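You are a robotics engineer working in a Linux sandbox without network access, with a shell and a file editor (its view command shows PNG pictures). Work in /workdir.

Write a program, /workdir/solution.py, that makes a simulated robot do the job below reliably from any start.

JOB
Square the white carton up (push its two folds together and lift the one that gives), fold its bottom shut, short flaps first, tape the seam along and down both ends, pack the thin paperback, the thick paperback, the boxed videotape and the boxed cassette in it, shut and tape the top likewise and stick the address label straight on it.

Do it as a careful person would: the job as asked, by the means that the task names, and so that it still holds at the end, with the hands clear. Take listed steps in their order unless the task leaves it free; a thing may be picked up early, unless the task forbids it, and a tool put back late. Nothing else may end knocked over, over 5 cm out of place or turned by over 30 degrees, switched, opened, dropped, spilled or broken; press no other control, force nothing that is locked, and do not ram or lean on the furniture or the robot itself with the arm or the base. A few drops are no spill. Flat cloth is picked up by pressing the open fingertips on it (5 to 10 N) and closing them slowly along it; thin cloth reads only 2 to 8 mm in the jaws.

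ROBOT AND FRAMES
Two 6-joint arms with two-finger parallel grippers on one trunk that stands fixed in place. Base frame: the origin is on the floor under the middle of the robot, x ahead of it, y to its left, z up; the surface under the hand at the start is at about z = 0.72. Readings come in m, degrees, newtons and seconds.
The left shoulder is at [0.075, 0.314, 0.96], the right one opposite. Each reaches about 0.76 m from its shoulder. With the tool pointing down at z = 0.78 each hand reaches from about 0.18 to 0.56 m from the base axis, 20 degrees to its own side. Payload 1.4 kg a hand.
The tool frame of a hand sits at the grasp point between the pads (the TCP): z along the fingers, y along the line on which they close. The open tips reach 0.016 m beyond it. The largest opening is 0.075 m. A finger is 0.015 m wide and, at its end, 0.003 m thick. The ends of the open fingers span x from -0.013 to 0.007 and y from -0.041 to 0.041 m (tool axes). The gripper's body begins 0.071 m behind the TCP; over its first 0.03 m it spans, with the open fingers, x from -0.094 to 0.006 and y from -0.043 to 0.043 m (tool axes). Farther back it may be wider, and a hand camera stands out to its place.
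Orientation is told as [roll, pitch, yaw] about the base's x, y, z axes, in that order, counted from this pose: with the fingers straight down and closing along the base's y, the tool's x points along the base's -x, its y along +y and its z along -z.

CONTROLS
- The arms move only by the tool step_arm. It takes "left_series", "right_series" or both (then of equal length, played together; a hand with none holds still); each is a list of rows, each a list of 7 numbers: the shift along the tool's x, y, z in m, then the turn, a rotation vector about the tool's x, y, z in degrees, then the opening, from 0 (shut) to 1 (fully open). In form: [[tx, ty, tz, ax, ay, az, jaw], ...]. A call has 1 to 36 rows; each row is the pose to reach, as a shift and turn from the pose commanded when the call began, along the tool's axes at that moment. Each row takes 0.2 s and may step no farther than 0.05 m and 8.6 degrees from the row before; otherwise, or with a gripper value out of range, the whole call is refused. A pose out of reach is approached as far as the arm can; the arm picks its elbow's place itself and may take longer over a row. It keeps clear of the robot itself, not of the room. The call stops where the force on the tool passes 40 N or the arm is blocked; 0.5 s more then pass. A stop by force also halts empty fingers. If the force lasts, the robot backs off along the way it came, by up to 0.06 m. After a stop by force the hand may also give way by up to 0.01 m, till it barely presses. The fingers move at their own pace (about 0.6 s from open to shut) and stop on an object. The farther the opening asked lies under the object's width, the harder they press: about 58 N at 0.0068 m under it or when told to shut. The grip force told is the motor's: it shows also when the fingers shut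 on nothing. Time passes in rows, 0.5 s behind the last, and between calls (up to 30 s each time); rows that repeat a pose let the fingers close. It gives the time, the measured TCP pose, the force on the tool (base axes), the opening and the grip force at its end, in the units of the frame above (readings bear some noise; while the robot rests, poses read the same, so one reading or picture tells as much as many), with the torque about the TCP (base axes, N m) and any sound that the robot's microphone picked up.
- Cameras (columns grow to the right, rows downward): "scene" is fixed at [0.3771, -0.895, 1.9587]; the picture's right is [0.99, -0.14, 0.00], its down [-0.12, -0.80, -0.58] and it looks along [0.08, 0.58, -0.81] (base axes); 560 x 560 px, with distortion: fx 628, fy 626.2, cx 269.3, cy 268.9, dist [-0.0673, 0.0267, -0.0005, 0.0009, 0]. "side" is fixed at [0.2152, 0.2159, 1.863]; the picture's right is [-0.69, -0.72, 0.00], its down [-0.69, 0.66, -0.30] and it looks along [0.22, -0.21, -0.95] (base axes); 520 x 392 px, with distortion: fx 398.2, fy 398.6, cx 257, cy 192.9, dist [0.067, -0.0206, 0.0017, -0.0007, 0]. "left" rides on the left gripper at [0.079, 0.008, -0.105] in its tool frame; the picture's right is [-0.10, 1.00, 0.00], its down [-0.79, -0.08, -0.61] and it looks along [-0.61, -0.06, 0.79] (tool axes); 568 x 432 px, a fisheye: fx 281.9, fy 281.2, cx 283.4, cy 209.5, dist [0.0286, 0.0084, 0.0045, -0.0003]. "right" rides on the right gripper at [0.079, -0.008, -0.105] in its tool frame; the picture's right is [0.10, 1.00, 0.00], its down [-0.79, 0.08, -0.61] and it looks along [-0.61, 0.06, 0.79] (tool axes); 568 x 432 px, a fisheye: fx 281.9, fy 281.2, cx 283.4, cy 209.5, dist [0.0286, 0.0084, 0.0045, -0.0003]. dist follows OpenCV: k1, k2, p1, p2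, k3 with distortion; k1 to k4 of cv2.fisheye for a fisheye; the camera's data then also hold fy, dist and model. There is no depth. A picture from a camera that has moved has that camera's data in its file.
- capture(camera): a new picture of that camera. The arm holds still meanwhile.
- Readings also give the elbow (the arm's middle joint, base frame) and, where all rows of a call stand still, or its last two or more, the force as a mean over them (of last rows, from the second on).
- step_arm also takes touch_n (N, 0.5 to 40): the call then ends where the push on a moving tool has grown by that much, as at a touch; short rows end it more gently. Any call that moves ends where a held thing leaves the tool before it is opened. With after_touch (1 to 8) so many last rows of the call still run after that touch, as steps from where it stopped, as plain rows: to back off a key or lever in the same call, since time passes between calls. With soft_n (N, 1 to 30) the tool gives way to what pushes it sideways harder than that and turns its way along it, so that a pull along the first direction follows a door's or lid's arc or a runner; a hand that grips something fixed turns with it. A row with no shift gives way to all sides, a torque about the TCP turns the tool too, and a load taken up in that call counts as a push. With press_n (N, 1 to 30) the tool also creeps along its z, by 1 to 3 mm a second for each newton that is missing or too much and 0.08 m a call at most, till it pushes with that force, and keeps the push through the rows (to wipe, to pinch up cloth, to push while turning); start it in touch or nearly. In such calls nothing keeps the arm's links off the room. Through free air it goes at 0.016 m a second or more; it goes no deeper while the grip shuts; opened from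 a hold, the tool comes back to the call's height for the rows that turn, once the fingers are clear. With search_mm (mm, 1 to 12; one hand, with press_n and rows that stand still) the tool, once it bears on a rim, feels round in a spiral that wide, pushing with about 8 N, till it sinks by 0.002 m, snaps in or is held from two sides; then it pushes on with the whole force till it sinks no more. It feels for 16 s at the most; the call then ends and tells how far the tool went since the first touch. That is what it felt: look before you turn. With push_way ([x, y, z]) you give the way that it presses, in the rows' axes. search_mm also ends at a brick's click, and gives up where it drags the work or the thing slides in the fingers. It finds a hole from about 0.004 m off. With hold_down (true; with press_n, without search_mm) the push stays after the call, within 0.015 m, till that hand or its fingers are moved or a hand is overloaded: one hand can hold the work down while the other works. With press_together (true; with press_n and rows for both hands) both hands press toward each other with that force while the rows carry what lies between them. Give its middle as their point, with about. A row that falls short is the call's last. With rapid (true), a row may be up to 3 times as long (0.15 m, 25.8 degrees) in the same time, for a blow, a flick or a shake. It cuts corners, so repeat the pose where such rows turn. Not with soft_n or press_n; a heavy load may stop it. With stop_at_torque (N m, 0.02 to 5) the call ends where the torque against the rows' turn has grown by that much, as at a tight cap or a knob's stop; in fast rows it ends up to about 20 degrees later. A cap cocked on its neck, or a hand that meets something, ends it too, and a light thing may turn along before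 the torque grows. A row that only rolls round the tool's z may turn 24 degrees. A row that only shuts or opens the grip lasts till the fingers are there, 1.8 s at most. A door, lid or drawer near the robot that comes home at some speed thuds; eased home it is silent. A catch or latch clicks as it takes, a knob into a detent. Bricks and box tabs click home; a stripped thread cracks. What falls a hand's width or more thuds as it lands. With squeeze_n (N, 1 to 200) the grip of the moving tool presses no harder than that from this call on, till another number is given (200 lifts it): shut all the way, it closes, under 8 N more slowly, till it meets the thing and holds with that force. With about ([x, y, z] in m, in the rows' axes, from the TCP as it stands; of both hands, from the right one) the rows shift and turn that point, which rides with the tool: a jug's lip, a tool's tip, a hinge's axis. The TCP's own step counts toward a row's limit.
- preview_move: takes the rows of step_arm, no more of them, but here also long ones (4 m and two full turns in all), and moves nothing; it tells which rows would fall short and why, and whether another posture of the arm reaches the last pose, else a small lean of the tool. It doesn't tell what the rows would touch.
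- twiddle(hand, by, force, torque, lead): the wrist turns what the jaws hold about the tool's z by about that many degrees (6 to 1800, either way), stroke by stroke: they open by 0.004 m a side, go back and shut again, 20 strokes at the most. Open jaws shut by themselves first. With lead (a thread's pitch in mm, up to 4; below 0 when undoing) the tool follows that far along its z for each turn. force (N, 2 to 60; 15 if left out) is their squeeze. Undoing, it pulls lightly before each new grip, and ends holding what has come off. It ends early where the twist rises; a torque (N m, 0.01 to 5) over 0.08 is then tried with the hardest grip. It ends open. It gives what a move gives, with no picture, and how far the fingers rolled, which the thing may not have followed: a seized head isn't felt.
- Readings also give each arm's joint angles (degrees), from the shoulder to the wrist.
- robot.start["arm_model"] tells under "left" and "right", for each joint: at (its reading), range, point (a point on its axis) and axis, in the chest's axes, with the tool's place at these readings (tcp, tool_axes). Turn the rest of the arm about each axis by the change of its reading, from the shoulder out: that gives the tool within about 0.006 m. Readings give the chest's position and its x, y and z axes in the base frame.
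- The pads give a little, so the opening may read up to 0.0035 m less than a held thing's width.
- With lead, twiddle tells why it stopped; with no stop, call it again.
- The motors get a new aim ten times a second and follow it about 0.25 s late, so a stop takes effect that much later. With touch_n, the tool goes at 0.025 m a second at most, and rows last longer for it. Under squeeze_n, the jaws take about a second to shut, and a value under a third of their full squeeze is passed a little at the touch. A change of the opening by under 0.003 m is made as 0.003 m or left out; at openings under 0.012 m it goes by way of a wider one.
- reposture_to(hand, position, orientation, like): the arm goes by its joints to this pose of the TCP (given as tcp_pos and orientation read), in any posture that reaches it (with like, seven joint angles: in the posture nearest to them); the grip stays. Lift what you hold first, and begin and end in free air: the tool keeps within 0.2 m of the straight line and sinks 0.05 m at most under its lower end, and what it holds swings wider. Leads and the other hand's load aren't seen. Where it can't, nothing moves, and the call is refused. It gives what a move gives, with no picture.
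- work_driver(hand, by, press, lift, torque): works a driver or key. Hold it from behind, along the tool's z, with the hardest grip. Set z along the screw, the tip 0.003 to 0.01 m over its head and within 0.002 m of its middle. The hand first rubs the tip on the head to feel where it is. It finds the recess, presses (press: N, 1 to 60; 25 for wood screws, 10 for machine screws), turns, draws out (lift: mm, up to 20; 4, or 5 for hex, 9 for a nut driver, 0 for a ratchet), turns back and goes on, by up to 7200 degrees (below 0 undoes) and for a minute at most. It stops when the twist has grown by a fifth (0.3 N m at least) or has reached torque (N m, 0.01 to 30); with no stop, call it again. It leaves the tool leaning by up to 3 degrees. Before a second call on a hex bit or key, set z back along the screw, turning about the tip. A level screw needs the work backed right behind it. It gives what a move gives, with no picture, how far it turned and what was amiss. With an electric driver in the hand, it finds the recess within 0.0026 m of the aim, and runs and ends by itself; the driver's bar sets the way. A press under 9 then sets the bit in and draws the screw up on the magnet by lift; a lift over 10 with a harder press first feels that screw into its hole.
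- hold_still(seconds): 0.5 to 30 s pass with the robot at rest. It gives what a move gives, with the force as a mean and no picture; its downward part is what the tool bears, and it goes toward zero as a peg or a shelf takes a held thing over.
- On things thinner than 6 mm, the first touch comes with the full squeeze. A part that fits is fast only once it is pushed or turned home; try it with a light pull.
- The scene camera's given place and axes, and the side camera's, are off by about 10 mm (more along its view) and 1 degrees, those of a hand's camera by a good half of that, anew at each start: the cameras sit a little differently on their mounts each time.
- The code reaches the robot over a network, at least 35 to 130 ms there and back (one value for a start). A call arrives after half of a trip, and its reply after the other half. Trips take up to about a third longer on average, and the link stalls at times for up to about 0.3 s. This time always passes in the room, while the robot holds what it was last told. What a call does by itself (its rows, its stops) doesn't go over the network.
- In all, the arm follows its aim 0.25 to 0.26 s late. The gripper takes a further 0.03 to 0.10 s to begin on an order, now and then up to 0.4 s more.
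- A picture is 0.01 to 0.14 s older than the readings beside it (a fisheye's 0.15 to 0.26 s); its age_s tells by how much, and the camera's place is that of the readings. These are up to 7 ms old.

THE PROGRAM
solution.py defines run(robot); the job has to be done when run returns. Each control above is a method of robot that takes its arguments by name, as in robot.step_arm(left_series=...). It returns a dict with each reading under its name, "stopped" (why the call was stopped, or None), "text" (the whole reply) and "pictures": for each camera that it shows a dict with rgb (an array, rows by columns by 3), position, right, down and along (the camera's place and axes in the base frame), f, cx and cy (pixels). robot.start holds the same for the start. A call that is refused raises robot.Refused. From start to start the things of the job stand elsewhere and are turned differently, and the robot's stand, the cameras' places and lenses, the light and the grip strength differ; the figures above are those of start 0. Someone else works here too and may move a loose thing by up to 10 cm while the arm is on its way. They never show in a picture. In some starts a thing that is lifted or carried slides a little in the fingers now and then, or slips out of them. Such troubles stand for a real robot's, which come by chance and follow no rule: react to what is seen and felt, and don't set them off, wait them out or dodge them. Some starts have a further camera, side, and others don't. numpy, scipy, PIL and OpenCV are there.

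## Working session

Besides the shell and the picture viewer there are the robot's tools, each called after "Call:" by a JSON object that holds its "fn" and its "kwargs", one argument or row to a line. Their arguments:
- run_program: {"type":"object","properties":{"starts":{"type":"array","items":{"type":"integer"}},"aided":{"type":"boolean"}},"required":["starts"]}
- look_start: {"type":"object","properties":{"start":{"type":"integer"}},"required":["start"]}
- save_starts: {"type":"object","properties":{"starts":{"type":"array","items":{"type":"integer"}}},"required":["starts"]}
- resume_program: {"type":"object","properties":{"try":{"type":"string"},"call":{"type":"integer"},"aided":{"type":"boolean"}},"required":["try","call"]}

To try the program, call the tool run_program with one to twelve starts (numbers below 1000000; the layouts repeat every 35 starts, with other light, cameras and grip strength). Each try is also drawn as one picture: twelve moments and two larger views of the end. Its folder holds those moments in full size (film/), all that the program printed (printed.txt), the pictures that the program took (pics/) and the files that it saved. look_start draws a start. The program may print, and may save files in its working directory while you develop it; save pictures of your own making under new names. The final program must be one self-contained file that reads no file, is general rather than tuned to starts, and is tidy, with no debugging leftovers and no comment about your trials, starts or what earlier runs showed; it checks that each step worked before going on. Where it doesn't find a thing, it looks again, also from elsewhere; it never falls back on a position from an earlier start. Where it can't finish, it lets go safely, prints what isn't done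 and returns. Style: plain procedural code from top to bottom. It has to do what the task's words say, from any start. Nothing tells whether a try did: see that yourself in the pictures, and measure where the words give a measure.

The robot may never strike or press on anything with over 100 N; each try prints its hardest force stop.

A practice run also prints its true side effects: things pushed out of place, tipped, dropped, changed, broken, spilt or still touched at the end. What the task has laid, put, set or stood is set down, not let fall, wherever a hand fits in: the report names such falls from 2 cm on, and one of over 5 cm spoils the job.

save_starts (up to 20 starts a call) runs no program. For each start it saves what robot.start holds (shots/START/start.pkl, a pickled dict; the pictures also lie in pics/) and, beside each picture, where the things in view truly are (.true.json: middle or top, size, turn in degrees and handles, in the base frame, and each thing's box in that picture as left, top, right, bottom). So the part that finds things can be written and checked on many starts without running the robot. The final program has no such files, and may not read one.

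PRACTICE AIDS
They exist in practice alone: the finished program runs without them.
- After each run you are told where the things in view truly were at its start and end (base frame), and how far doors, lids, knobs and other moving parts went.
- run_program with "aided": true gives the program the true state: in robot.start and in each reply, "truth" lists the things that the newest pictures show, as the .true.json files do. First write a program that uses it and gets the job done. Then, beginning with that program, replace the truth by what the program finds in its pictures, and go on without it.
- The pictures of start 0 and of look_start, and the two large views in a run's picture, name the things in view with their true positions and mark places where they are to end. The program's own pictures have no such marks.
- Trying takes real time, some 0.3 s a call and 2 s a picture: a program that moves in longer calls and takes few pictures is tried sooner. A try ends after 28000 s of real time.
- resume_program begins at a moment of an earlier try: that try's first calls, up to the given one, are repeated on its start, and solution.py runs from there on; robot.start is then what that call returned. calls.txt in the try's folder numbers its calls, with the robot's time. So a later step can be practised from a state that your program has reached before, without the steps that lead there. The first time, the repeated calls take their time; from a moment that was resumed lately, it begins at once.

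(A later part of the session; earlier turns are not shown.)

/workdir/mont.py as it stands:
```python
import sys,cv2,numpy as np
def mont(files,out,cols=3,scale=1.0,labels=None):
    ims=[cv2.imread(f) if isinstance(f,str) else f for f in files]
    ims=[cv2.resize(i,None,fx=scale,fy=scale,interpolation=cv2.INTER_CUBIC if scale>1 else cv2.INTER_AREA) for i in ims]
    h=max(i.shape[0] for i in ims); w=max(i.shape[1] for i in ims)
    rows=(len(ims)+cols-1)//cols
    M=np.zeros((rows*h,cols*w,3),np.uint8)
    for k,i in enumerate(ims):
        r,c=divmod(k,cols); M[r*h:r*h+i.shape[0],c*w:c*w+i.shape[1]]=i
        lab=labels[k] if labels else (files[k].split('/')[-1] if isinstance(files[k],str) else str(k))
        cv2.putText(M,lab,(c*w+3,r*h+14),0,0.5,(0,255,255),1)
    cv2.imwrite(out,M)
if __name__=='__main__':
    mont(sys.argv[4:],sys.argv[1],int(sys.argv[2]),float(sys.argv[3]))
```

```bash
cd /workdir && cat src/dbg.py src/cam.py src/calib.py src/see.py; cat lg.sh; ls runs | tail -20
```

```text
# ---------------------------------------------------------------- debugging
import pickle as _pickle, base64 as _b64, zlib as _zlib
np.set_printoptions(precision=4, suppress=True, linewidth=200)
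_shots = [0]
_RESUME = None


def log(*a):
    a = [round(float(x), 4) if isinstance(x, (float, np.floating)) else x for x in a]
    with open("log.txt", "a") as f:
        print(*a, file=f)


def show(tag, hands=HANDS):
    r = S["last"]
    out = f"[{tag}] t={r.get('time')} {(r.get('stopped') or '')[:70]}"
    for h in hands:
        m = S[h]
        out += f"\n   {h[0]} p={m['p']} err={np.round((m['p'] - m['aim'][0]) * 1000)} rerr={np.round(rotvec(m['R'] @ m['aim'][1].T))} F={m['force']} w={m['width']} q={np.round(m['q'])}"
    log(out)


def snap(*names):
    return [look(n) for n in names or S["fixed"] if n in S]


def truth():
    return S["truth"]


def tt(tag=""):
    out = f"   T {tag} t={S['last'].get('time')}:"
    parts = []
    for n, t in truth().items():
        if not t.get("fresh"):
            continue
        if n == "white carton":
            out += f" C{t['centre']} yaw {t['yaw']} tilt {t['tilt']};"
        elif "now" in t:
            w = n.split()
            parts.append(f"{w[3][0]}{w[2][0]}={t['now']:g}")
    log(out, " ".join(sorted(parts)))


class _Proxy:
    def __init__(self, robot, n):
        self._r, self.n, self.start, self.Refused = robot, n, robot.start, robot.Refused

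    def __getattr__(self, name):
        f = getattr(self._r, name)

        def call(**kw):
            _save()
            r = f(**kw)
            self.n += 1
            _seen(r)
            if r.get("stopped") and "as much as was asked" not in r["stopped"]:
                log("   !! call", self.n, name, r["stopped"][:150])
            if "sound" in r.get("text", "") or "heard" in r.get("text", ""):
                log("   ~~ call", self.n, [l for l in r["text"].split("\n") if "sound" in l or "heard" in l])
            return r
        return call


def _seen(r):
    for t in S.setdefault("truth", {}).values():
        t["fresh"] = False
    for t in r.get("truth") or []:
        S["truth"][t["name"]] = dict(t, fresh=True)


_saved = set()
def _save(force=False):
    if S["robot"].n in _saved and not force:
        return
    _saved.add(S["robot"].n)
    st = {k: v for k, v in S.items() if k not in ("robot", "cams")}
    st["last"] = {k: v for k, v in st["last"].items() if k != "pictures"}
    with open("states.pkl", "ab") as f:
        _pickle.dump((S["robot"].n, st), f)


_play = play
def play(tracks, **options):
    _save()
    return _play(tracks, **options)


def mark(name):
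    _save(True)
    log("#### mark", name, "call", S["robot"].n, "t", S["last"].get("time"))


_begin = begin
def begin(robot):
    if _RESUME:
        states = _pickle.loads(_zlib.decompress(_b64.b64decode(_RESUME)))
        key = lambda r: np.r_[r["left_joint angles"], r["right_joint angles"], r["time"]]
        n, st = min(states, key=lambda s: np.abs(key(s[1]["last"]) - key(robot.start)).sum())
        S.update(st)
        S["robot"] = _Proxy(robot, n)
        note(robot.start if "left_joint angles" in robot.start else S["last"])
    else:
        _begin(_Proxy(robot, 0))
    _seen(robot.start)
    return S["robot"]


_look = look
def look(h):
    cam = _look(h)
    ok, jpg = cv2.imencode(".png", cam["rgb"])
    _pickle.dump(dict(cam=dict(cam, rgb=jpg), truth=S.get("truth"), n=S["robot"].n, state={k: v for k, v in S.items() if k not in ('robot', 'last', 'truth')}), open(f"look_{S['robot'].n:04d}_{h}.pkl", "wb"))
    return cam


def align():
    """the rigid 2-D map from the true frame to mine"""
    T = truth()
    if "address label" not in T:
        return
    a = [T["address label"]["centre"], T["blue tape gun"]["handles"][0], (vec(*T["thin paperback"]["centre"]) + T["boxed cassette"]["centre"]) / 2]
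    a, b = np.array(a)[:, :2], np.array([S["label"][0], S["gun"][0], S["rack"][0]])[:, :2]
    R = square((b - b.mean(0)).T @ (a - a.mean(0)))
    S["frame"] = (R, b.mean(0) - R @ a.mean(0))


def mine(p):
    R, t = S.get("frame", (np.eye(2), 0))
    return np.r_[R @ np.array(p[:2]) + t, p[2]]


def check(tag, hands=()):
    """the standing carton's estimate against the truth"""
    c, T = S["carton"], truth()
    out = f"   [{tag}] t={S['last'].get('time')} n={S['robot'].n} at {np.round(c['at'] * 1000)} az {heading(c['R'][:, 0]):.1f} sh {c['shear']:.0f} fl {np.round(c['flaps'][0])} seen {c.get('seen', 0):.2f}"
    t = T.get("white carton")
    if t and t["fresh"]:
        R, _ = S.get("frame", (np.eye(2), 0))
        w = mine(t["centre"]); k = 1 if (w - c["at"]) @ c["R"][:, 1] > 0 else 3
        mid, _, o = wall(c, k)
        out += f" | err {np.round(1000 * (mid + o * CARD / 2 - w) @ c['R'])} {wrapped(heading(c['R'][:, 0]) - t['yaw'] - heading(R[:, 0]), 180):.1f} tilt {t['tilt']}"
    end = "top" if not S["racked"] else "bottom"
    out += " | " + " ".join(f"{n.split()[2][0]}{t['now']:.0f}" for n, t in sorted(T.items()) if t["fresh"] and (end + " flap" in n or "left wall" in n))
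    log(out)
    for h in hands:
        top = c["at"] + HIGH / 2 * c["R"][:, 2]
        log("       ", h[0], "tip", np.round(1000 * (finger_now(h) - top) @ c["R"]), "err", np.round(1000 * (S[h]["p"] - S[h]["aim"][0]) @ c["R"]),
            "rerr", np.round(rotvec(S[h]["R"] @ S[h]["aim"][1].T) @ c["R"]), "F", np.round(S[h]["force"] @ c["R"]), "w", S[h]["width"])


def true_grip():
    """the hand's pose in the gun's frame, from the truth"""
    g, r = truth()["blue tape gun"], S["right"]
    h = mine(g["handles"][0]); u = unit(mine(g["centre"]) - h)
    y = r["R"][:, 1] * np.sign(S["grip"][1][1, 1]); y = unit(y - u * (y @ u))
    Rg = np.column_stack([u, y, np.cross(u, y)]) @ rot(EZ, -math.degrees(math.atan2(0.018, 0.0925)))
    return Rg.T @ (r["p"] - h), Rg.T @ r["R"]


def tg(tag):
    g = truth().get("blue tape gun")
    if not g or not g["fresh"]:
        return log("   G", tag, "unseen", "w", S["right"]["width"])
    G, mineG = true_grip(), S["grip"]
    log("   G", tag, "n", S["robot"].n, "handle", np.round(1000 * mine(g["handles"][0])), g["yaw"], g["tilt"], "w", S["right"]["width"], "grip", np.round(1000 * mineG[0]), "true", np.round(1000 * G[0]),
        "rot", np.round(rotvec(G[1] @ mineG[1].T), 1), "err", np.round(1000 * (S["right"]["p"] - S["right"]["aim"][0])), "q", np.round(S["right"]["q"]))


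def report(step):
    if S["robot"].start.get("truth") or truth():
        snap("side" if "side" in S else "scene")
    g = S["grip"]; a = roller_now(); R = S["carton"]["R"]
    if "blue tape gun" in truth():
        S["grip"] = true_grip()
    b = roller_now(); X = (S["right"]["R"] @ S["grip"][1].T)[:, 0]; S["grip"] = g
    t = truth().get("white carton"); err = ""
    if t and t["fresh"]:
        c = S["carton"]; w = mine(t["centre"]); mid, _, o = wall(c, 1 if (w - c["at"]) @ R[:, 1] > 0 else 3)
        err = np.round(1000 * (w - mid - o * CARD / 2) @ R), t["yaw"]
    log("   R", S["robot"].n, np.round(vec(*step) * (1000, 1000, 1, 1, 1)), "is", np.round(1000 * a), np.round(1000 * b), "beta", round(heading((-X[2], -X @ R[:, 0]))), "trim", np.round(S["trim"] * 1000), "carton", *err)


def ti(tag, names=ITEMS, rel=False):
    """the items' true places"""
    out = f"   I {tag} n={S['robot'].n}:"
    for n in names:
        t = truth().get(n)
        if t and t["fresh"]:
            p = mine(t["centre"])
            if rel:
                out += f" {n.split()[rel - 1][:5]} {np.round(1000 * (p - rim_at(0, 0, -HIGH + CARD)) @ S['carton']['R'])} y{wrapped(t['yaw'] - heading(S['carton']['R'][:, 0]), 180):.0f} t{t['tilt']}"
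            else:
                out += f" {np.round(1000 * p)} y{t['yaw']} t{t['tilt']}"
    log(out)


def tl(rel=0):
    t = truth().get("address label")
    if not t or not t["fresh"]:
        return log("   A unseen")
    p = mine(t["centre"]); c = S["carton"]
    log("   A", S["robot"].n, np.round(1000 * ((p - rim_at(0, 0, CARD)) @ c["R"] if rel else p)), "yaw", wrapped(t["yaw"] + 90 - rel * heading(c["R"][:, 0]), 180), "tilt", t["tilt"], t["size"], t.get("foot_top_z"), {k: v for k, v in t.items() if k not in "name centre size yaw tilt foot_top_z fresh".split()})


# ---------------------------------------------------------------- cameras

def camera(name, pic):
    """A picture with its lens and its place."""
    return dict(name=name, rgb=np.asarray(pic["rgb"]), at=np.array(pic["position"], float),
                R=square(np.column_stack([pic["right"], pic["down"], pic["along"]])),
                f=vec(pic["f"], pic.get("fy", pic["f"])), c=vec(pic["cx"], pic["cy"]),
                dist=np.array(pic["dist"], float))


def project(cam, points):
    """Pixels of points in the base frame."""
    P, k = (np.asarray(points, float) - cam["at"]) @ cam["R"], cam["dist"]
    if cam["name"] in HANDS:
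        side = np.maximum(np.hypot(P[..., 0], P[..., 1]), 1e-9)
        angle = np.arctan2(side, P[..., 2])
        s = np.minimum(angle * angle, 2.0)
        xy = P[..., :2] * (angle * (1 + s * (k[0] + s * (k[1] + s * (k[2] + s * k[3])))) / side)[..., None]
    else:
        x, y = (P[..., i] / np.maximum(P[..., 2], 0.01) for i in (0, 1))
        s = np.minimum(x * x + y * y, 1.0)
        g = 1 + s * (k[0] + s * (k[1] + s * k[4]))
        xy = np.stack([x * g + 2 * k[2] * x * y + k[3] * (s + 2 * x * x), y * g + k[2] * (s + 2 * y * y) + 2 * k[3] * x * y], -1)
    return xy * cam["f"] + cam["c"]


def rays(cam, pixels):
    """The lines of sight through pixels, in the camera's axes."""
    K = np.array([[cam["f"][0], 0, cam["c"][0]], [0, cam["f"][1], cam["c"][1]], [0, 0, 1]])
    lens = cv2.fisheye if cam["name"] in HANDS else cv2
    xy = lens.undistortPoints(np.asarray(pixels, float).reshape(-1, 1, 2), K, cam["dist"])[:, 0]
    d = np.c_[xy, np.ones(len(xy))]
    return d / np.linalg.norm(d, axis=1, keepdims=True)


def sample(cam, image, pixels):
    """An image's values at a table of pixels, and where these are in view and not hidden."""
    u, v = pixels[..., 0].astype(np.float32), pixels[..., 1].astype(np.float32)
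    hidden = cv2.remap(cam["hidden"], u, v, cv2.INTER_LINEAR, borderValue=255)
    return cv2.remap(image, u, v, cv2.INTER_LINEAR), hidden == 0


def shadow(cam, balls, grow):
    """The mask of the pixels that balls hide."""
    mask = np.zeros(cam["rgb"].shape[:2], np.uint8)
    far = np.linalg.norm(balls[:, :3] - cam["at"], axis=1)
    for (u, v), d, r in zip(project(cam, balls[:, :3]), far, balls[:, 3] + grow):
        if d > r + 0.01:
            cv2.circle(mask, (int(u), int(v)), int(cam["f"][0] * r / d), 255, -1)
    return mask


def look(name):
    """A new picture, with the camera's true place and the mask of what the robot itself hides."""
    cam = camera(name, S["robot"].capture(camera=name)["pictures"][name])
    if name in HANDS:
        cam["q"] = S[name]["q"]
    if "mount" in S[name]:
        p, R = (S[name]["p"], S[name]["R"]) if name in HANDS else (np.zeros(3), np.eye(3))
        cam["at"], cam["R"] = p + R @ S[name]["mount"][0], R @ S[name]["mount"][1]
    cam["hidden"] = np.zeros(cam["rgb"].shape[:2], np.uint8)
    for h in HANDS:
        m = S[h]
        balls = arm_balls(h, m["p"], m["R"], m["width"] / 0.075, m["q"])
        if h == name:
            cam["hidden"] |= shadow(cam, balls[:len(hand_balls(1.0))], 0.008)
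        else:
            cam["hidden"] |= shadow(cam, balls, 0.015)
    return cam


# ---------------------------------------------------------------- calibration

SURVEY = [(-21, 10, 85, 75, 70, -5), (-17, 13, 74, 75, 88, -79), (10, -2, 122, 27, 125, -71),
          (5, 15, 70, 80, 100, 80), (13, -30, 120, 73, 93, 69), (22, -15, 115, 52, 65, 5),
          (35, -8, 87, 78, 79, 77), (47, 7, 103, 64, 92, 35), (46, -1, 70, 76, 127, -87)]
BASE_PITCH = -0.6


def features(cam):
    """Lines of sight (camera axes) and descriptors of a picture's features."""
    grey = cv2.createCLAHE(2.0, (4, 4)).apply(cv2.cvtColor(cam["rgb"], cv2.COLOR_RGB2GRAY))
    keys, found = cv2.SIFT_create(1500, contrastThreshold=0.02).detectAndCompute(grey, 255 - cam["hidden"])
    return rays(cam, np.array([k.pt for k in keys]) - 0.25), np.sqrt(found / found.sum(1, keepdims=True))


def matches(cams):
    """Features seen in two pictures: the pictures' numbers and the two lines of sight."""
    found, parts = [features(c) for c in cams], []
    for i, (a, about_a) in enumerate(found):
        for j, (b, about_b) in enumerate(found[:i]):
            unlike = np.maximum(1 - about_a @ about_b.T, 0)
            best, two = unlike.argmin(1), np.partition(unlike, 1, axis=1)
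            sure = np.flatnonzero((two[:, 0] < 0.64 * two[:, 1]) & (unlike.argmin(0)[best] == np.arange(len(best))))
            parts.append((np.full(len(sure), i), np.full(len(sure), j), a[sure], b[best[sure]]))
    return [np.concatenate(part) for part in zip(*parts)]


def misses(at, R, i, j, a, b):
    """By how many pixels pairs of lines of sight miss each other."""
    a, b, t = np.einsum("nij,nj->ni", R[i], a), np.einsum("nij,nj->ni", R[j], b), at[j] - at[i]
    ta, tb = np.cross(t, a), np.cross(t, b)
    return 300 * (ta * b).sum(1) / np.sqrt((ta * ta + tb * tb).sum(1) + 1e-9)


def robust_step(errors, x, prior, scale):
    """One step of least squares that discounts errors beyond scale and keeps x within about prior."""
    e = errors(x)
    J = np.array([errors(x + d) - e for d in np.diag(prior) * 1e-3]).T * 1e3
    dx = np.zeros(len(x))
    for _ in range(4):
        w = (1 + ((e + J @ dx) / scale) ** 2) ** -2.0 / scale ** 2
        dx = -np.linalg.solve((J.T * w) @ J + np.eye(len(x)), J.T @ (w * e) + x / prior)
    return x + dx * prior


def calibrate(cams):
    """Finds the joints' zero errors, the cameras' mounts and the arms' bases that make all pictures agree."""
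    given = {}
    for c in cams:
        h = c["name"]
        p, R = forward(h, c["q"] - droop(h, c["q"]))[:2] if h in HANDS else (np.zeros(3), np.eye(3))
        given.setdefault(h, []).append(np.c_[R.T @ c["R"], R.T @ (c["at"] - p)])
    given = {name: np.median(mounts, 0) for name, mounts in given.items()}

    def mount(name, x):
        return given[name][:, 3] + x[:3], turned(x[3:]) @ square(given[name][:, :3])

    def poses(x):
        for h, z in zip(HANDS, x[:34].reshape(2, 17)):
            T = turned(vec(z[15], z[16] + BASE_PITCH, 0))
            S[h].update(offset=z[:6], mount=mount(h, z[6:12]), base=(S[h]["shoulder"] + z[12:15] - T @ S[h]["shoulder"], T))
        for c, own in zip(cams, x[34:].reshape(-1, 6)):
            m = S[c["name"]]
            if c["name"] in HANDS:
                p, R = forward(c["name"], c["q"] + m["offset"])[:2]
                c["at"], c["R"] = p + R @ m["mount"][0] + own[:3], turned(own[3:]) @ R @ m["mount"][1]
            else:
                c["at"], c["R"] = m["mount"] = mount(c["name"], own)
        return np.array([c["at"] for c in cams]), np.array([c["R"] for c in cams])

    pairs = matches(cams)
    arm = [1, 0.7, 1, 2.5, 2.5, 2.5] + [0.005] * 3 + [0.5] * 3 + [0.006, 0.006, 0.004, 0.5, 0.5]
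    prior = np.concatenate([arm, arm] + [np.repeat((0.0007, 0.08) if c["name"] in HANDS else (0.03, 2), 3) for c in cams])
    x = np.zeros(len(prior))
    for scale in (12, 8, 6, 4, 3, 2, 1.5, 1, 0.7, 0.5, 0.5):
        near = np.abs(misses(*poses(x), *pairs)) < 4 * scale + 2
        pairs = [part[near] for part in pairs]
        x = robust_step(lambda x: misses(*poses(x), *pairs), x, prior, scale)
    agree = np.abs(misses(*poses(x), *pairs)) < 0.7
    for h in HANDS:
        place(h)
        S[h]["aim"] = forward(h, S[h]["sent"] + S[h]["offset"] + droop(h, S[h]["sent"]))[:2]
    return agree.sum() > 800 and agree.mean() > 0.6


def survey():
    """Pictures of the table from many postures of both arms."""
    cams = [look(name) for name in S["fixed"]]
    for pair in zip(SURVEY[::-1], SURVEY):
        go(**{h: [forward(h, q)[:2] + (1.0,) for q in np.linspace(solve(h, *S[h]["aim"])[0], to, 7)[1:]]
              for h, to in zip(HANDS, pair)}, step=0.045, turn=8, rest=1)
        cams += [look(h) for h in HANDS]
    return cams


# ---------------------------------------------------------------- finding flat shapes

def paint(cam, kind):
    """How pale, light, blue, warm or red the pixels of a picture are."""
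    if kind not in cam:
        r, g, b = np.log(cam["rgb"].astype(np.float32) + 8).transpose(2, 0, 1)
        cam.update(pale=np.minimum(r, np.minimum(g, b)), light=(r + g) / 2, blue=b - (r + g) / 2, warm=r - b, red=r - g)
    return cam[kind]


def from_above(cams, kind, points):
    """The pictures laid over each other at a table of points; nearer cameras count more."""
    total, weights = 0.0, 1e-9
    for cam in cams:
        values, seen = sample(cam, paint(cam, kind), project(cam, points))
        weight = seen / ((points - cam["at"]) ** 2).sum(2) ** 1.5
        total, weights = total + values * weight, weights + weight
    return (total / weights).astype(np.float32), np.float32(weights > 1e-6)


def oblong(x, y, length, width):
    return vec(x, y) + vec([1, 1], [-1, 1], [-1, -1], [1, -1]) * vec(length, width) / 2


def disc(x, y, radius):
    return np.array([(x + radius * cosd(a), y + radius * sind(a)) for a in range(0, 360, 15)])


def contrast_at(cams, shapes, centre, reach, yaws, pixel):
    """The place and turn at which shapes (height, paint, weight, outline) stand out most, and how much."""
    n, k = round(reach / pixel), round(max(np.linalg.norm(s[3], axis=1).max() for s in shapes) / pixel) + 6
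    steps = np.arange(-n - k, n + k + 1) * pixel
    score = np.zeros((len(yaws), 2 * n + 1, 2 * n + 1))
    for z, kind, weight, outline in shapes:
        values, seen = from_above(cams, kind, vec(*centre[:2], z) + steps[:, None, None] * EX + steps[:, None] * EY)
        around = cv2.GaussianBlur(values, (0, 0), 2) / np.maximum(cv2.GaussianBlur(seen, (0, 0), 2), 1e-3)
        detail = np.clip((values - around) * seen, -0.2, 0.2)
        for i, yaw in enumerate(yaws):
            corners = (outline @ rot(EZ, yaw)[:2, :2].T / pixel + k + 0.375)[:, ::-1]
            mask = cv2.fillConvexPoly(np.zeros((8 * k + 4, 8 * k + 4), np.uint8), np.int32(np.round(corners * 64)), 1, shift=4)
            mask = cv2.resize(np.float32(mask), (2 * k + 1, 2 * k + 1), interpolation=cv2.INTER_AREA)
            edge = mask - cv2.GaussianBlur(mask, (0, 0), 2)
            score[i] += weight * cv2.matchTemplate(detail, edge / (edge * edge).sum(), cv2.TM_CCORR)
    i, x, y = np.unravel_index(score.argmax(), score.shape)
    return vec(centre[0] + (x - n) * pixel, centre[1] + (y - n) * pixel, TABLE), float(yaws[i]), float(score.max())


def find(cams, shapes, centre, reach, yaw=0, turn=180):
    """Searches coarsely and then finely; gives the place on the table, the turn and the contrast."""
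    at, yaw, _ = contrast_at(cams, shapes, centre, reach, yaw + np.arange(-turn, turn + 1, 3), 0.004)
    at, yaw, _ = contrast_at(cams, shapes, at, 0.008, yaw + np.arange(-3, 3.1, 0.75), 0.002)
    return contrast_at(cams, shapes, at, 0.003, yaw + np.arange(-1, 1.1, 0.25), 0.001)


FLAT = [(0.73, "pale", 1.0, oblong(0, 0, 0.374, 0.276))] + [(0.73, "pale", -0.15, oblong(-0.035, y, 0.006, 0.07)) for y in (-0.1, 0.1)]
GUN = [(0.782, "warm", 0.3, disc(0.129, 0.027, 0.053)), (0.784, "blue", 0.3, disc(0.129, 0.027, 0.036)),
       (0.765, "blue", 1.0, oblong(0, 0, 0.122, 0.026))]
LABEL = [(0.803, "pale", 1.0, oblong(0, 0, 0.114, 0.076))]
ITEMS = {"thin paperback": dict(size=(0.176, 0.02, 0.108), slot=-0.084, paint=("pale", -1.0), weight=2.0, depth=0.022, lane=(-0.02, -0.03, 0.008, -0.002, 0)),
         "thick paperback": dict(size=(0.178, 0.03, 0.11), slot=-0.028, paint=("blue", 1.0), weight=3.0, depth=0.022, lane=(0.012, -0.03, 0.008, -0.002, 0)),
         "boxed videotape": dict(size=(0.19, 0.027, 0.105), slot=0.031, paint=("pale", 0.7), weight=2.5, depth=0.022, lane=(0.018, -0.008, 0.008, -0.002, 0)),
         "boxed cassette": dict(size=(0.109, 0.017, 0.07), slot=0.084, paint=("red", 1.0), weight=0.8, depth=0.015, lane=(0.04, 0.051, 0.045, 0.012, 12))}
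RACK_FLOOR = 0.728


def spine(name, y=0.0):
    item = ITEMS[name]
    return (RACK_FLOOR + item["size"][2], *item["paint"], oblong(0, y, *item["size"][:2]))


def lettering(cam, name, pose, reach=0):
    """The fine detail on an item's spine and so many millimetres round it, and where that is in view."""
    size = ITEMS[name]["size"]
    xs, ys = (np.arange(-n, n + 1) / 1000 for n in (int(500 * s) - 1 + reach for s in size[:2]))
    points = pose[0] + (xs[:, None, None] * EX + ys[:, None] * EY + size[2] / 2 * EZ) @ pose[1].T
    values, seen = sample(cam, paint(cam, "light"), project(cam, points))
    seen = cv2.erode(np.float32(seen), np.ones((3, 3)))
    fine, broad = (cv2.GaussianBlur(values * seen, (0, 0), 1, sigmaY=s) / np.maximum(cv2.GaussianBlur(seen, (0, 0), 1, sigmaY=s), 1e-3) for s in (0.8, 4))
    return np.clip(fine - broad, -0.2, 0.2) * seen, seen


def recognise(cam, name, poses, reach):
    """The pose, shifted by up to reach millimetres, at which an item's spine looks most as it did before; and how much."""
    best = (poses[0], 0.0)
    for at, R in poses:
        detail, seen = lettering(cam, name, (at, R), reach)
        for known in (S["spines"][name], S["spines"][name][::-1, ::-1].copy()):
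            product, here, there = (cv2.matchTemplate(a, b, cv2.TM_CCORR) for a, b in (
                (detail, known), (detail ** 2, np.ones_like(known)), (seen, known ** 2)))
            likeness = product / np.sqrt(np.maximum(here, 0.5) * np.maximum(there, 0.3 * (known ** 2).sum()))
            i, j = np.unravel_index(likeness.argmax(), likeness.shape)
            best = max(best, ((at + R @ vec(i - reach, j - reach, 0) / 1000, R), float(likeness[i, j])), key=lambda b: b[1])
    return best
#!/bin/bash
# usage: lg.sh [run-glob] ; env W width, X flaps to drop, G grep -v pattern
for d in $(ls -d runs/${1:-$(ls runs | tail -1 | cut -d_ -f1)}*); do echo "== $d"
cat $d/log.txt | grep -Ev "${G:-^$}" | sed -E "s/ ${X:-t}[bflr]=[-0-9.]+//g; s/ w[br]=[-0-9.]+//g; s/ tilt 90//; s/\. +/ /g; s/\.\]/]/g; s/  +/ /g; s/\b0\.([0-9])/.\1/g" | cut -c1-${W:-150}; done
076_start9
077_start9
078_start9
079_start9
080_start9
081_start9
082_start9
083_start9
084_start9
085_start0
085_start1
085_start2
085_start3
086_start2
087_start0
087_start2
087_start3
087_start4
087_start5
087_start6
```

```bash
cd /workdir && W=190 ./lg.sh 087_start6 | head -110
```

```text
== runs/087_start6
 find flat carton [.456 .217] 13.5 .19
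 find board [ .432 -.295] 11.5 .14
 find gun [ .33 -.265] 14.8 .12
 find label [ .382 -.375] 11.2 .37
 find rack [.411 .514] 36.2 .48
#### mark found call 29 t 38.5
 room -.4085 [.456 .217 .72 ] 13.5
 slid to [.4731 .1639 .72 ] -41.5
 find flat carton [.486 .15 ] -43.0 .16
 room -.139 [.4861 .1499 .72 ] -43.0
 slid to [.49 .1354 .72 ] -80.0846
 find flat carton [.494 .128] -79.1 .16
 room .0143 [.494 .1284 .72 ] -79.0846
#### mark placed call 63 t 106.2
 T 40 t=125.7: C[.489, .165, .727] yaw -78.0 tilt 3; bb=.3 bf=.1 bl=0 br=.1 wl=40.9
 span .3494
 fit [.5115 .0571 .7985] -81.2135 89.4756 .7747
 T after t=155.6: C[.511, .06, .722] yaw -81.0 tilt 0; bb=.3 bl=0 br=.1 wl=88.7
#### mark square call 87 t 155.6
 stand [ .0283 40 27.9911] .0248 [.439 .0132 .858 ] 134.1477 .0268
 width .0028
 [stood] t=177.8 n=107 at [446 23 859] az 133.6 sh 86 fl [ 1 7 0 -2] seen .72 | err [ 3 -3 -0] -1.5 | b-2 f0 l0 l86 r0
#### mark stood call 107 t 177.8
 flap 0 .0028
#### mark near bottom flap call 122 t 197.3
 [creased 0] t=201.4 n=128 at [446 27 859] az 134.5 sh 83 fl [22 4 1 -2] seen .70 | err [ 3 -2 0] -1.5 | b-2 f-2 l24 l83 r0
 flap 2 .0028
 [creased 2] t=216.3 n=139 at [456 26 859] az 133.3 sh 83 fl [21 3 27 -4] seen .75 | err [ 0 -3 1] -1.8 | b-5 f-1 l24 l83 r25
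 [bear] t=222.5 n=143 at [455 23 859] az 132.7 sh 87 fl [110 -3 27 -5] seen .90 | err [-1 2 0] .6 | b-5 f-1 l107 l87 r25
 l tip [71 2 0] err [-23 -10 61] rerr [-3 11 -1] F [ 3 1 13] w .0
 [pressed] t=229.3 n=146 at [453 22 859] az 130.9 sh 88 fl [107 -2 110 -5] seen .89 | err [ 1 1 -0] -.1 | b-5 f-1 l107 l88 r120
 r tip [-45 -2 -22] err [ -0 -15 12] rerr [-4 0 -0] F [0 0 5] w .0449
 [slid] t=232.0 n=149 at [452 23 859] az 130.7 sh 89 fl [108 1 110 -6] seen .82 | err [ 2 -0 -0] -.3 | b-5 f-1 l107 l89 r96
 r tip [-9 10 -7] err [-4 -8 -1] rerr [-1 1 0] F [-1 0 -1] w .075
 [plugged] t=236.2 n=154 at [451 26 859] az 131.3 sh 90 fl [108 0 110 -5] seen .94 | err [ 0 0 -0] .2 | b-5 f-1 l108 l89 r108
 r tip [ 0 21 -22] err [ 0 -5 2] rerr [-1 0 -0] F [-0 -4 4] w .0747
 flap 3 .0025
#### mark three bottom flaps call 162 t 269.3
 carry [ .442 .009 134.174 36.069 45.286 -.098 28.877 44.661 -.725] .0183
 [squeezed] t=289.4 n=173 at [492 54 858] az 132.8 sh 88 fl [88 -2 86 39] seen .80 | err [ 2 1 -2] -1.3 | b38 f-1 l83 l87 r88
 l tip [111 1 -49] err [17 -4 3] rerr [ 0 -5 1] F [ 9 -0 -0] w .0
 r tip [-113 -1 -77] err [-26 -6 -11] rerr [-1 6 -3] F [-13 -8 0] w .0
 [carried] t=305.1 n=181 at [443 10 858] az 135.0 sh 88 fl [87 -0 85 39] seen .75 | err [ 2 -1 -1] -1.0 | b38 f-1 l83 l87 r88
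 [creased 3] t=305.1 n=181 at [443 10 858] az 135.0 sh 88 fl [87 -0 85 39] seen .75 | err [ 2 -1 -1] -1.0 | b38 f-1 l83 l87 r88
 flap 1 .0025
#### mark last bottom flap call 191 t 334.5
 carry [ .438 .017 133.468 36 43.124 0 35.336 38.755 0 ] .0193
 [squeezed] t=353.1 n=202 at [427 -12 857] az 124.6 sh 90 fl [87 29 84 32] seen .71 | err [ 2 -0 -3] -1.4 tilt 91 | b33 f27 l85 l90 r85
 l tip [112 1 -48] err [19 -5 4] rerr [ 0 -5 1] F [11 -1 1] w .0
 r tip [-113 0 -75] err [-21 -6 -11] rerr [-1 6 -1] F [-12 -5 -2] w .0
 [carried] t=367.8 n=210 at [440 18 857] az 133.8 sh 89 fl [87 29 81 32] seen .67 | err [ 6 -2 -2] -1.2 tilt 92 | b33 f27 l85 l90 r85
 [creased 1] t=367.8 n=210 at [440 18 857] az 133.8 sh 89 fl [87 29 81 32] seen .67 | err [ 6 -2 -2] -1.2 tilt 92 | b33 f27 l85 l90 r85
 [held] t=375.8 n=219 at [434 -0 857] az 138.1 sh 90 fl [90 85 90 82] seen .62 | err [ 1 -2 -3] -.9 tilt 93 | b70 f27 l88 l89 r89
 l tip [ 60 -28 18] err [-50 -13 74] rerr [-3 16 -0] F [ 1 1 17] w .0453
#### mark bottom held call 219 t 375.8
 parking [-.1999 -.0059 41.461 ] .02
 find gun [ .334 -.308] 24.5 .24
 find gun [ .332 -.306] 23.2 .28
 !! call 228 step_arm stopped in row 6 (right hand): the force on the tool passed its limit at 49 N (the readings are from after the stop); the commanded pose is now the me
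 !! call 229 step_arm stopped in row 2 (right hand): the force on the tool passed its limit at 54 N (the readings are from after the stop); the commanded pose is now the me
 !! call 230 step_arm stopped in row 2 (right hand): the force on the tool passed its limit at 47 N (the readings are from after the stop); the commanded pose is now the me
 !! call 231 step_arm stopped in row 2 (right hand): the force on the tool passed its limit at 47 N (the readings are from after the stop); the commanded pose is now the me
 !! call 232 step_arm stopped in row 3 (right hand): the force on the tool passed its limit at 51 N (the readings are from after the stop); the commanded pose is now the me
 !! call 233 step_arm stopped in row 3 (right hand): the force on the tool passed its limit at 70 N (the readings are from after the stop); the commanded pose is now the me
 !! call 234 step_arm stopped in row 4 (right hand): the force on the tool passed its limit at 58 N (the readings are from after the stop); the commanded pose is now the me
 !! call 235 step_arm stopped in row 4 (right hand): the force on the tool passed its limit at 65 N (the readings are from after the stop); the commanded pose is now the me
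 find gun [ .328 -.308] 23.2 .31
 !! call 242 step_arm stopped in row 6 (right hand): the force on the tool passed its limit at 55 N (the readings are from after the stop); the commanded pose is now the me
 !! call 243 step_arm stopped in row 3 (right hand): the force on the tool passed its limit at 43 N (the readings are from after the stop); the commanded pose is now the me
 !! call 244 step_arm stopped in row 3 (right hand): the force on the tool passed its limit at 42 N (the readings are from after the stop); the commanded pose is now the me
 !! call 246 step_arm stopped in row 2 (right hand): the force on the tool passed its limit at 52 N (the readings are from after the stop); the commanded pose is now the me
 !! call 247 step_arm stopped in row 4 (right hand): the force on the tool passed its limit at 68 N (the readings are from after the stop); the commanded pose is now the me
 !! call 248 step_arm stopped in row 4 (right hand): the force on the tool passed its limit at 58 N (the readings are from after the stop); the commanded pose is now the me
 !! call 249 step_arm stopped in row 4 (right hand): the force on the tool passed its limit at 58 N (the readings are from after the stop); the commanded pose is now the me
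 find gun [ .328 -.308] 23.2 .32
 !! call 256 step_arm stopped in row 6 (right hand): the force on the tool passed its limit at 54 N (the readings are from after the stop); the commanded pose is now the me
 !! call 257 step_arm stopped in row 3 (right hand): the force on the tool passed its limit at 42 N (the readings are from after the stop); the commanded pose is now the me
 !! call 259 step_arm stopped in row 2 (right hand): the force on the tool passed its limit at 53 N (the readings are from after the stop); the commanded pose is now the me
 !! call 260 step_arm stopped in row 3 (right hand): the force on the tool passed its limit at 60 N (the readings are from after the stop); the commanded pose is now the me
 !! call 261 step_arm stopped in row 4 (right hand): the force on the tool passed its limit at 61 N (the readings are from after the stop); the commanded pose is now the me
 !! call 262 step_arm stopped in row 4 (right hand): the force on the tool passed its limit at 62 N (the readings are from after the stop); the commanded pose is now the me
 !! call 263 step_arm stopped in row 4 (right hand): the force on the tool passed its limit at 63 N (the readings are from after the stop); the commanded pose is now the me
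```

```bash
cd /workdir && cat dev.py dry.py dry_extra.py; ls runs/087_start6 | head -30; sed -n 40,70p runs/087_start6/calls.txt | cut -c1-250
```

```text
import pickle,glob,sys,json,time
for _n in open('/workdir/src/ORDER').read().split(): exec(compile(open(f'/workdir/src/{_n}.py').read(),f'/workdir/src/{_n}.py','exec'))
np.set_printoptions(precision=4, suppress=True, linewidth=200)
sys.path.insert(0,'/workdir')
from mont import mont
def start(s): return pickle.load(open(f'/workdir/shots/{s}/start.pkl','rb'))
def rundir(run=None):
    if not run: return sorted(glob.glob('/workdir/runs/*'))[-1]
    return (glob.glob('/workdir/runs/'+run) or glob.glob('/workdir/runs/'+run+'_*'))[0]
def looks(run=None,lo=0,hi=99999):
    out=[]
    for f in sorted(glob.glob(rundir(run)+'/look_*.pkl')):
        if lo<=int(f.split('_')[-2])<=hi:
            d=pickle.load(open(f,'rb')); c=d['cam']; c.update(rgb=cv2.imdecode(c['rgb'],1),truth=d['truth'],n=d['n'],state=d['state']); out.append(c)
    return out
def states(run=None):
    out={}
    with open(rundir(run)+'/states.pkl','rb') as f:
        while True:
            try: n,t=pickle.load(f); out.setdefault(n,t)
            except EOFError: return out
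def bgr(i): return np.ascontiguousarray(i[...,::-1])
def true_things(s):
    out={}
    for f in sorted(glob.glob(f'/workdir/shots/{s}/pics/*.true.json')):
        for t in json.load(open(f))['things']: out[t['name']]=t
    return out
def sheet(ims,cols,name='a',scale=1):
    ims=list(ims); ims+=[0*ims[0]]*(-len(ims)%cols)
    im=np.vstack([np.hstack(ims[k:k+cols]) for k in range(0,len(ims),cols)])
    cv2.imwrite(f'/workdir/v/{name}.png',cv2.resize(im,None,fx=scale,fy=scale,interpolation=cv2.INTER_AREA if scale<1 else cv2.INTER_CUBIC))
load_arms(start(9))
def surveys(*runs):
    DS=pickle.load(open('/workdir/old/survey060.pkl','rb')) if not runs else {}
    for d in sorted(sum([glob.glob(f'/workdir/runs/{r}_*/survey.pkl') for r in runs or ['*']],[])):
        run=d.split('/')[-2]; s=int(run.split('start')[1])
        if s in DS: continue
        C=looks(run)[:18]
        for c,(a,R) in zip(C,pickle.load(open(d,'rb'))): c['at'],c['R']=a,R
        DS[s]=C
    for C in DS.values():
        for c in C: c.setdefault('name',c.get('hand'))
    return DS
LAYOUTS=pickle.load(open('/workdir/old/layouts.pkl','rb'))
def draw(cam,c,kind=None):
    im=bgr(cam['rgb']).copy() if kind is None else cv2.cvtColor(np.uint8(card_paint(cam)*255),cv2.COLOR_GRAY2BGR)
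    im[cam['hidden']>0]//=2
    w,n=outline(cam,c); px=project(cam,rims(c).reshape(-1,3))
    for p in px[w]: cv2.circle(im,(int(p[0]*16),int(p[1]*16)),16,(0,0,255),-1,shift=4)
    return im

def setup(s):
    """room from the truth of a layout"""
    S.clear(); load_arms(start(s)); T=LAYOUTS[s]
    S["room"]={"table": [box((0.6, 0, TABLE - 0.05), (0.75, 2, 0.1)), box((-0.1, 0, 0.68), (0.4, 0.8, 0.4))]}
    flat=lambda p: vec(p[0],p[1],TABLE)
    l=T['address label']; lab=(flat(l['centre']),(l['yaw']+180)%180-90); put('label',lab)
    put('board',(beside(lab,0.065,0.068),lab[1])); put('gun',(beside(S['board'],-0.094,0.053),lab[1]+2))
    a,b=vec(*T['thin paperback']['centre']),vec(*T['boxed cassette']['centre']); rack=(flat((a+b)/2),math.degrees(math.atan2(*(b-a)[1::-1]))-90); put('rack',rack)
    for n,i in ITEMS.items(): put(n,(beside(rack,0,i['slot']),rack[1]))
    if 'white carton' in T:
        c=T['white carton']; put_carton(lying(vec(*c['centre'])+rot(EZ,c['yaw'])@vec(0.075,0,0),c['yaw'],2))
    else:
        w=T.get('white carton left wall') or T['white carton back wall']; ax=w['axis']; yaw=math.degrees(math.atan2(ax[1],ax[0]))+90
        put_carton(lying(vec(*w['centre'])+rot(EZ,yaw)@vec(0.11 if 'left' in w['name'] else -0.075,0,0),yaw,2))
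    S['edge']=0.29
    for h in HANDS: S[h]['mount']=(vec(0.079,0,-0.105),np.eye(3))
def plan_view(extra=(),size=380):
    im=np.full((size*3//5,size,3),255,np.uint8); k=size/1.3
    pt=lambda p:(int((0.65-p[1])*k),int((0.9-p[0])*k))
    for col,boxes in [((150,150,150),obstacles('table','carton')),((0,160,0),S['room'].get('carton',[]))]+list(extra):
        for c,h,R in boxes:
            P=c+(np.array(list(np.ndindex(2,2,2)))*2-1)*h@R.T
            cv2.polylines(im,[cv2.convexHull(np.array([pt(p) for p in P]))],True,col,1)
    return im
"""dry run of solution.py from its embedded resume state(s) with a perfect robot and no pictures"""
import sys, os, pickle, base64, zlib, numpy as np, traceback, time
os.makedirs('/tmp/dry', exist_ok=True); src = open('/workdir/solution.py').read(); os.chdir('/tmp/dry')
def dry(k):
    G = {}; exec(compile(src, '/workdir/solution.py', 'exec'), G); S = G['S']
    sts = pickle.loads(zlib.decompress(base64.b64decode(G['_RESUME'])))
    if k >= len(sts): return False
    n, st = sts[k]; warn = {}
    def where():
        return '<'.join(f"{f.name}:{f.lineno}" for f in traceback.extract_stack()[::-1] if f.filename.endswith('solution.py') and f.name not in ('play', 'go', 'call', 'run', '<lambda>', 'travel', '<listcomp>', '<dictcomp>'))[:70]
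    class R:
        Refused = RuntimeError
        start = st['last']; t = st['last']['time']; calls = 0; pics = 0
        def reply(s):
            r = dict(stopped=None, text='heard: rip snap', time=round(s.t, 1)); s.calls += 1
            for h in G['HANDS']:
                q = np.zeros(7); q[G['JOINTS']] = S[h]['sent']
                r.update({h + '_joint angles': q, h + '_width': max(S[h]['jaw'] * 0.075, 0.022 if "take_gun" in where() else G["ITEMS"][next(f for f, _ in traceback.walk_stack(None) if f.f_code.co_name == "grip_item").f_locals["name"]]["size"][1] - 0.002 if "grip_item" in where() else 0.003), h + '_wrist_force': np.zeros(3)})
            return r
        def step_arm(s, left_series=None, right_series=None, **o):
            for h, rows in (('left', left_series), ('right', right_series)):
                if rows:
                    a = np.array([[0] * 7] + rows); d = np.diff(a, axis=0)
                    assert np.isfinite(a).all() and len(rows) <= 36 and np.linalg.norm(d[:, :3], axis=1).max() <= 0.05 and 0 <= a[:, 6].min() and a[:, 6].max() <= 1, rows
                    if max(np.linalg.norm(G['rotvec'](G['turned'](p[3:6]).T @ G['turned'](q[3:6]))) for p, q in zip(a, a[1:])) > 8.6: warn[where()] = 'TURN'
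            s.t += 0.5 + 0.2 * len(left_series or right_series); return s.reply()
        def hold_still(s, seconds): s.t += seconds; return s.reply()
    wr = G['within_reach']
    play = G['play']
    def played(tracks, **o):
        for h, tr in tracks.items():
            room = min(G['solve'](h, p, Rr)[1] for p, Rr, j in tr)
            g = {name: min(G['gap'](G['arm_balls'](h, p, Rr, j), b) for p, Rr, j in tr[::2]) for name, b in S['room'].items() if name not in ('carton', 'table') and b}
            near = min(g, key=g.get)
            if room < 4.5 or g[near] < 0.004: warn[where() + ' ' + h[0]] = f"room {room:.0f} {near} {g[near]*1000:.0f}"
        ends = {h: tracks[h][-1] if h in tracks else S[h]['aim'] + (S[h]['jaw'],) for h in G['HANDS']}
        b = G['between'](*[G['arm_balls'](h, *w) for h, w in ends.items()])
        if b < 0.012: warn[where() + ' arms'] = f"{b*1000:.0f}"
        return play(tracks, **o)
    r = R()
    def look(name): r.pics += 1; return dict(name=name)
    G.update(play=played, look=look, has_moved=lambda *a, **k: False, fit_carton=lambda cams, c, **k: dict(c, seen=0.9),
             spot_of=lambda name, cams, centre, reach, yaw=0, *a, **k: (G['vec'](centre[0], centre[1], 0.72), yaw), log=lambda *a: print(*a) if os.environ.get("V") and "~~" not in str(a[0]) else None, check=lambda *a, **k: None, tt=lambda *a: None, tg=lambda *a: None, ti=lambda *a, **k: None, report=lambda *a: None, true_grip=lambda: S["grip"])
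    if os.path.exists('/workdir/dry_extra.py'): exec(open('/workdir/dry_extra.py').read(), G)
    t = time.time()
    try: G['run'](r)
    except Exception: print(''.join(traceback.format_exc().splitlines(True)[-7:]))
    for w, v in warn.items(): print('  ', w, v)
    print(f"dry {k}: calls {r.calls} pictures {r.pics} sim {r.t:.0f}s cpu {time.time() - t:.0f}s done {S.get('done')}")
    return True
k = 0
while dry(k): k += 1
recognise = lambda cam, name, poses, reach: (poses[len(poses) // 2], 0.8)
lettering = lambda *a: (0, 0)
in_hand = lambda name, grip: grip
find = lambda cams, shapes, centre, reach, yaw=0, turn=0: (centre, yaw, 0.5)
see_gun = lambda: None
tl = lambda *a: None
calls.txt
film
film.png
log.txt
look_0001_scene.pkl
look_0002_side.pkl
look_0004_left.pkl
look_0005_right.pkl
look_0007_left.pkl
look_0008_right.pkl
look_0010_left.pkl
look_0011_right.pkl
look_0013_left.pkl
look_0014_right.pkl
look_0016_left.pkl
look_0017_right.pkl
look_0019_left.pkl
look_0020_right.pkl
look_0022_left.pkl
look_0023_right.pkl
look_0025_left.pkl
look_0026_right.pkl
look_0028_left.pkl
look_0029_right.pkl
look_0032_scene.pkl
look_0033_side.pkl
look_0034_left.pkl
look_0035_right.pkl
look_0043_scene.pkl
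look_0044_side.pkl
40 74.3 s step_arm
41 77.9 s step_arm
42 81.1 s step_arm
43 81.2 s capture
44 81.2 s capture
45 81.3 s capture
46 81.4 s capture
47 86.4 s step_arm
48 90.6 s step_arm
49 90.7 s capture
50 90.8 s capture
51 90.8 s capture
52 90.9 s capture
53 92.9 s step_arm
54 95.5 s step_arm
55 96.6 s step_arm
56 97.8 s step_arm
57 99.6 s step_arm
58 102.8 s step_arm
59 106.2 s step_arm
60 106.2 s capture
61 106.3 s capture
62 106.4 s capture
63 106.5 s capture
64 110.8 s step_arm
65 114.6 s step_arm
66 114.7 s capture
67 114.7 s capture
68 114.8 s capture
69 114.9 s capture
70 117.1 s step_arm
```

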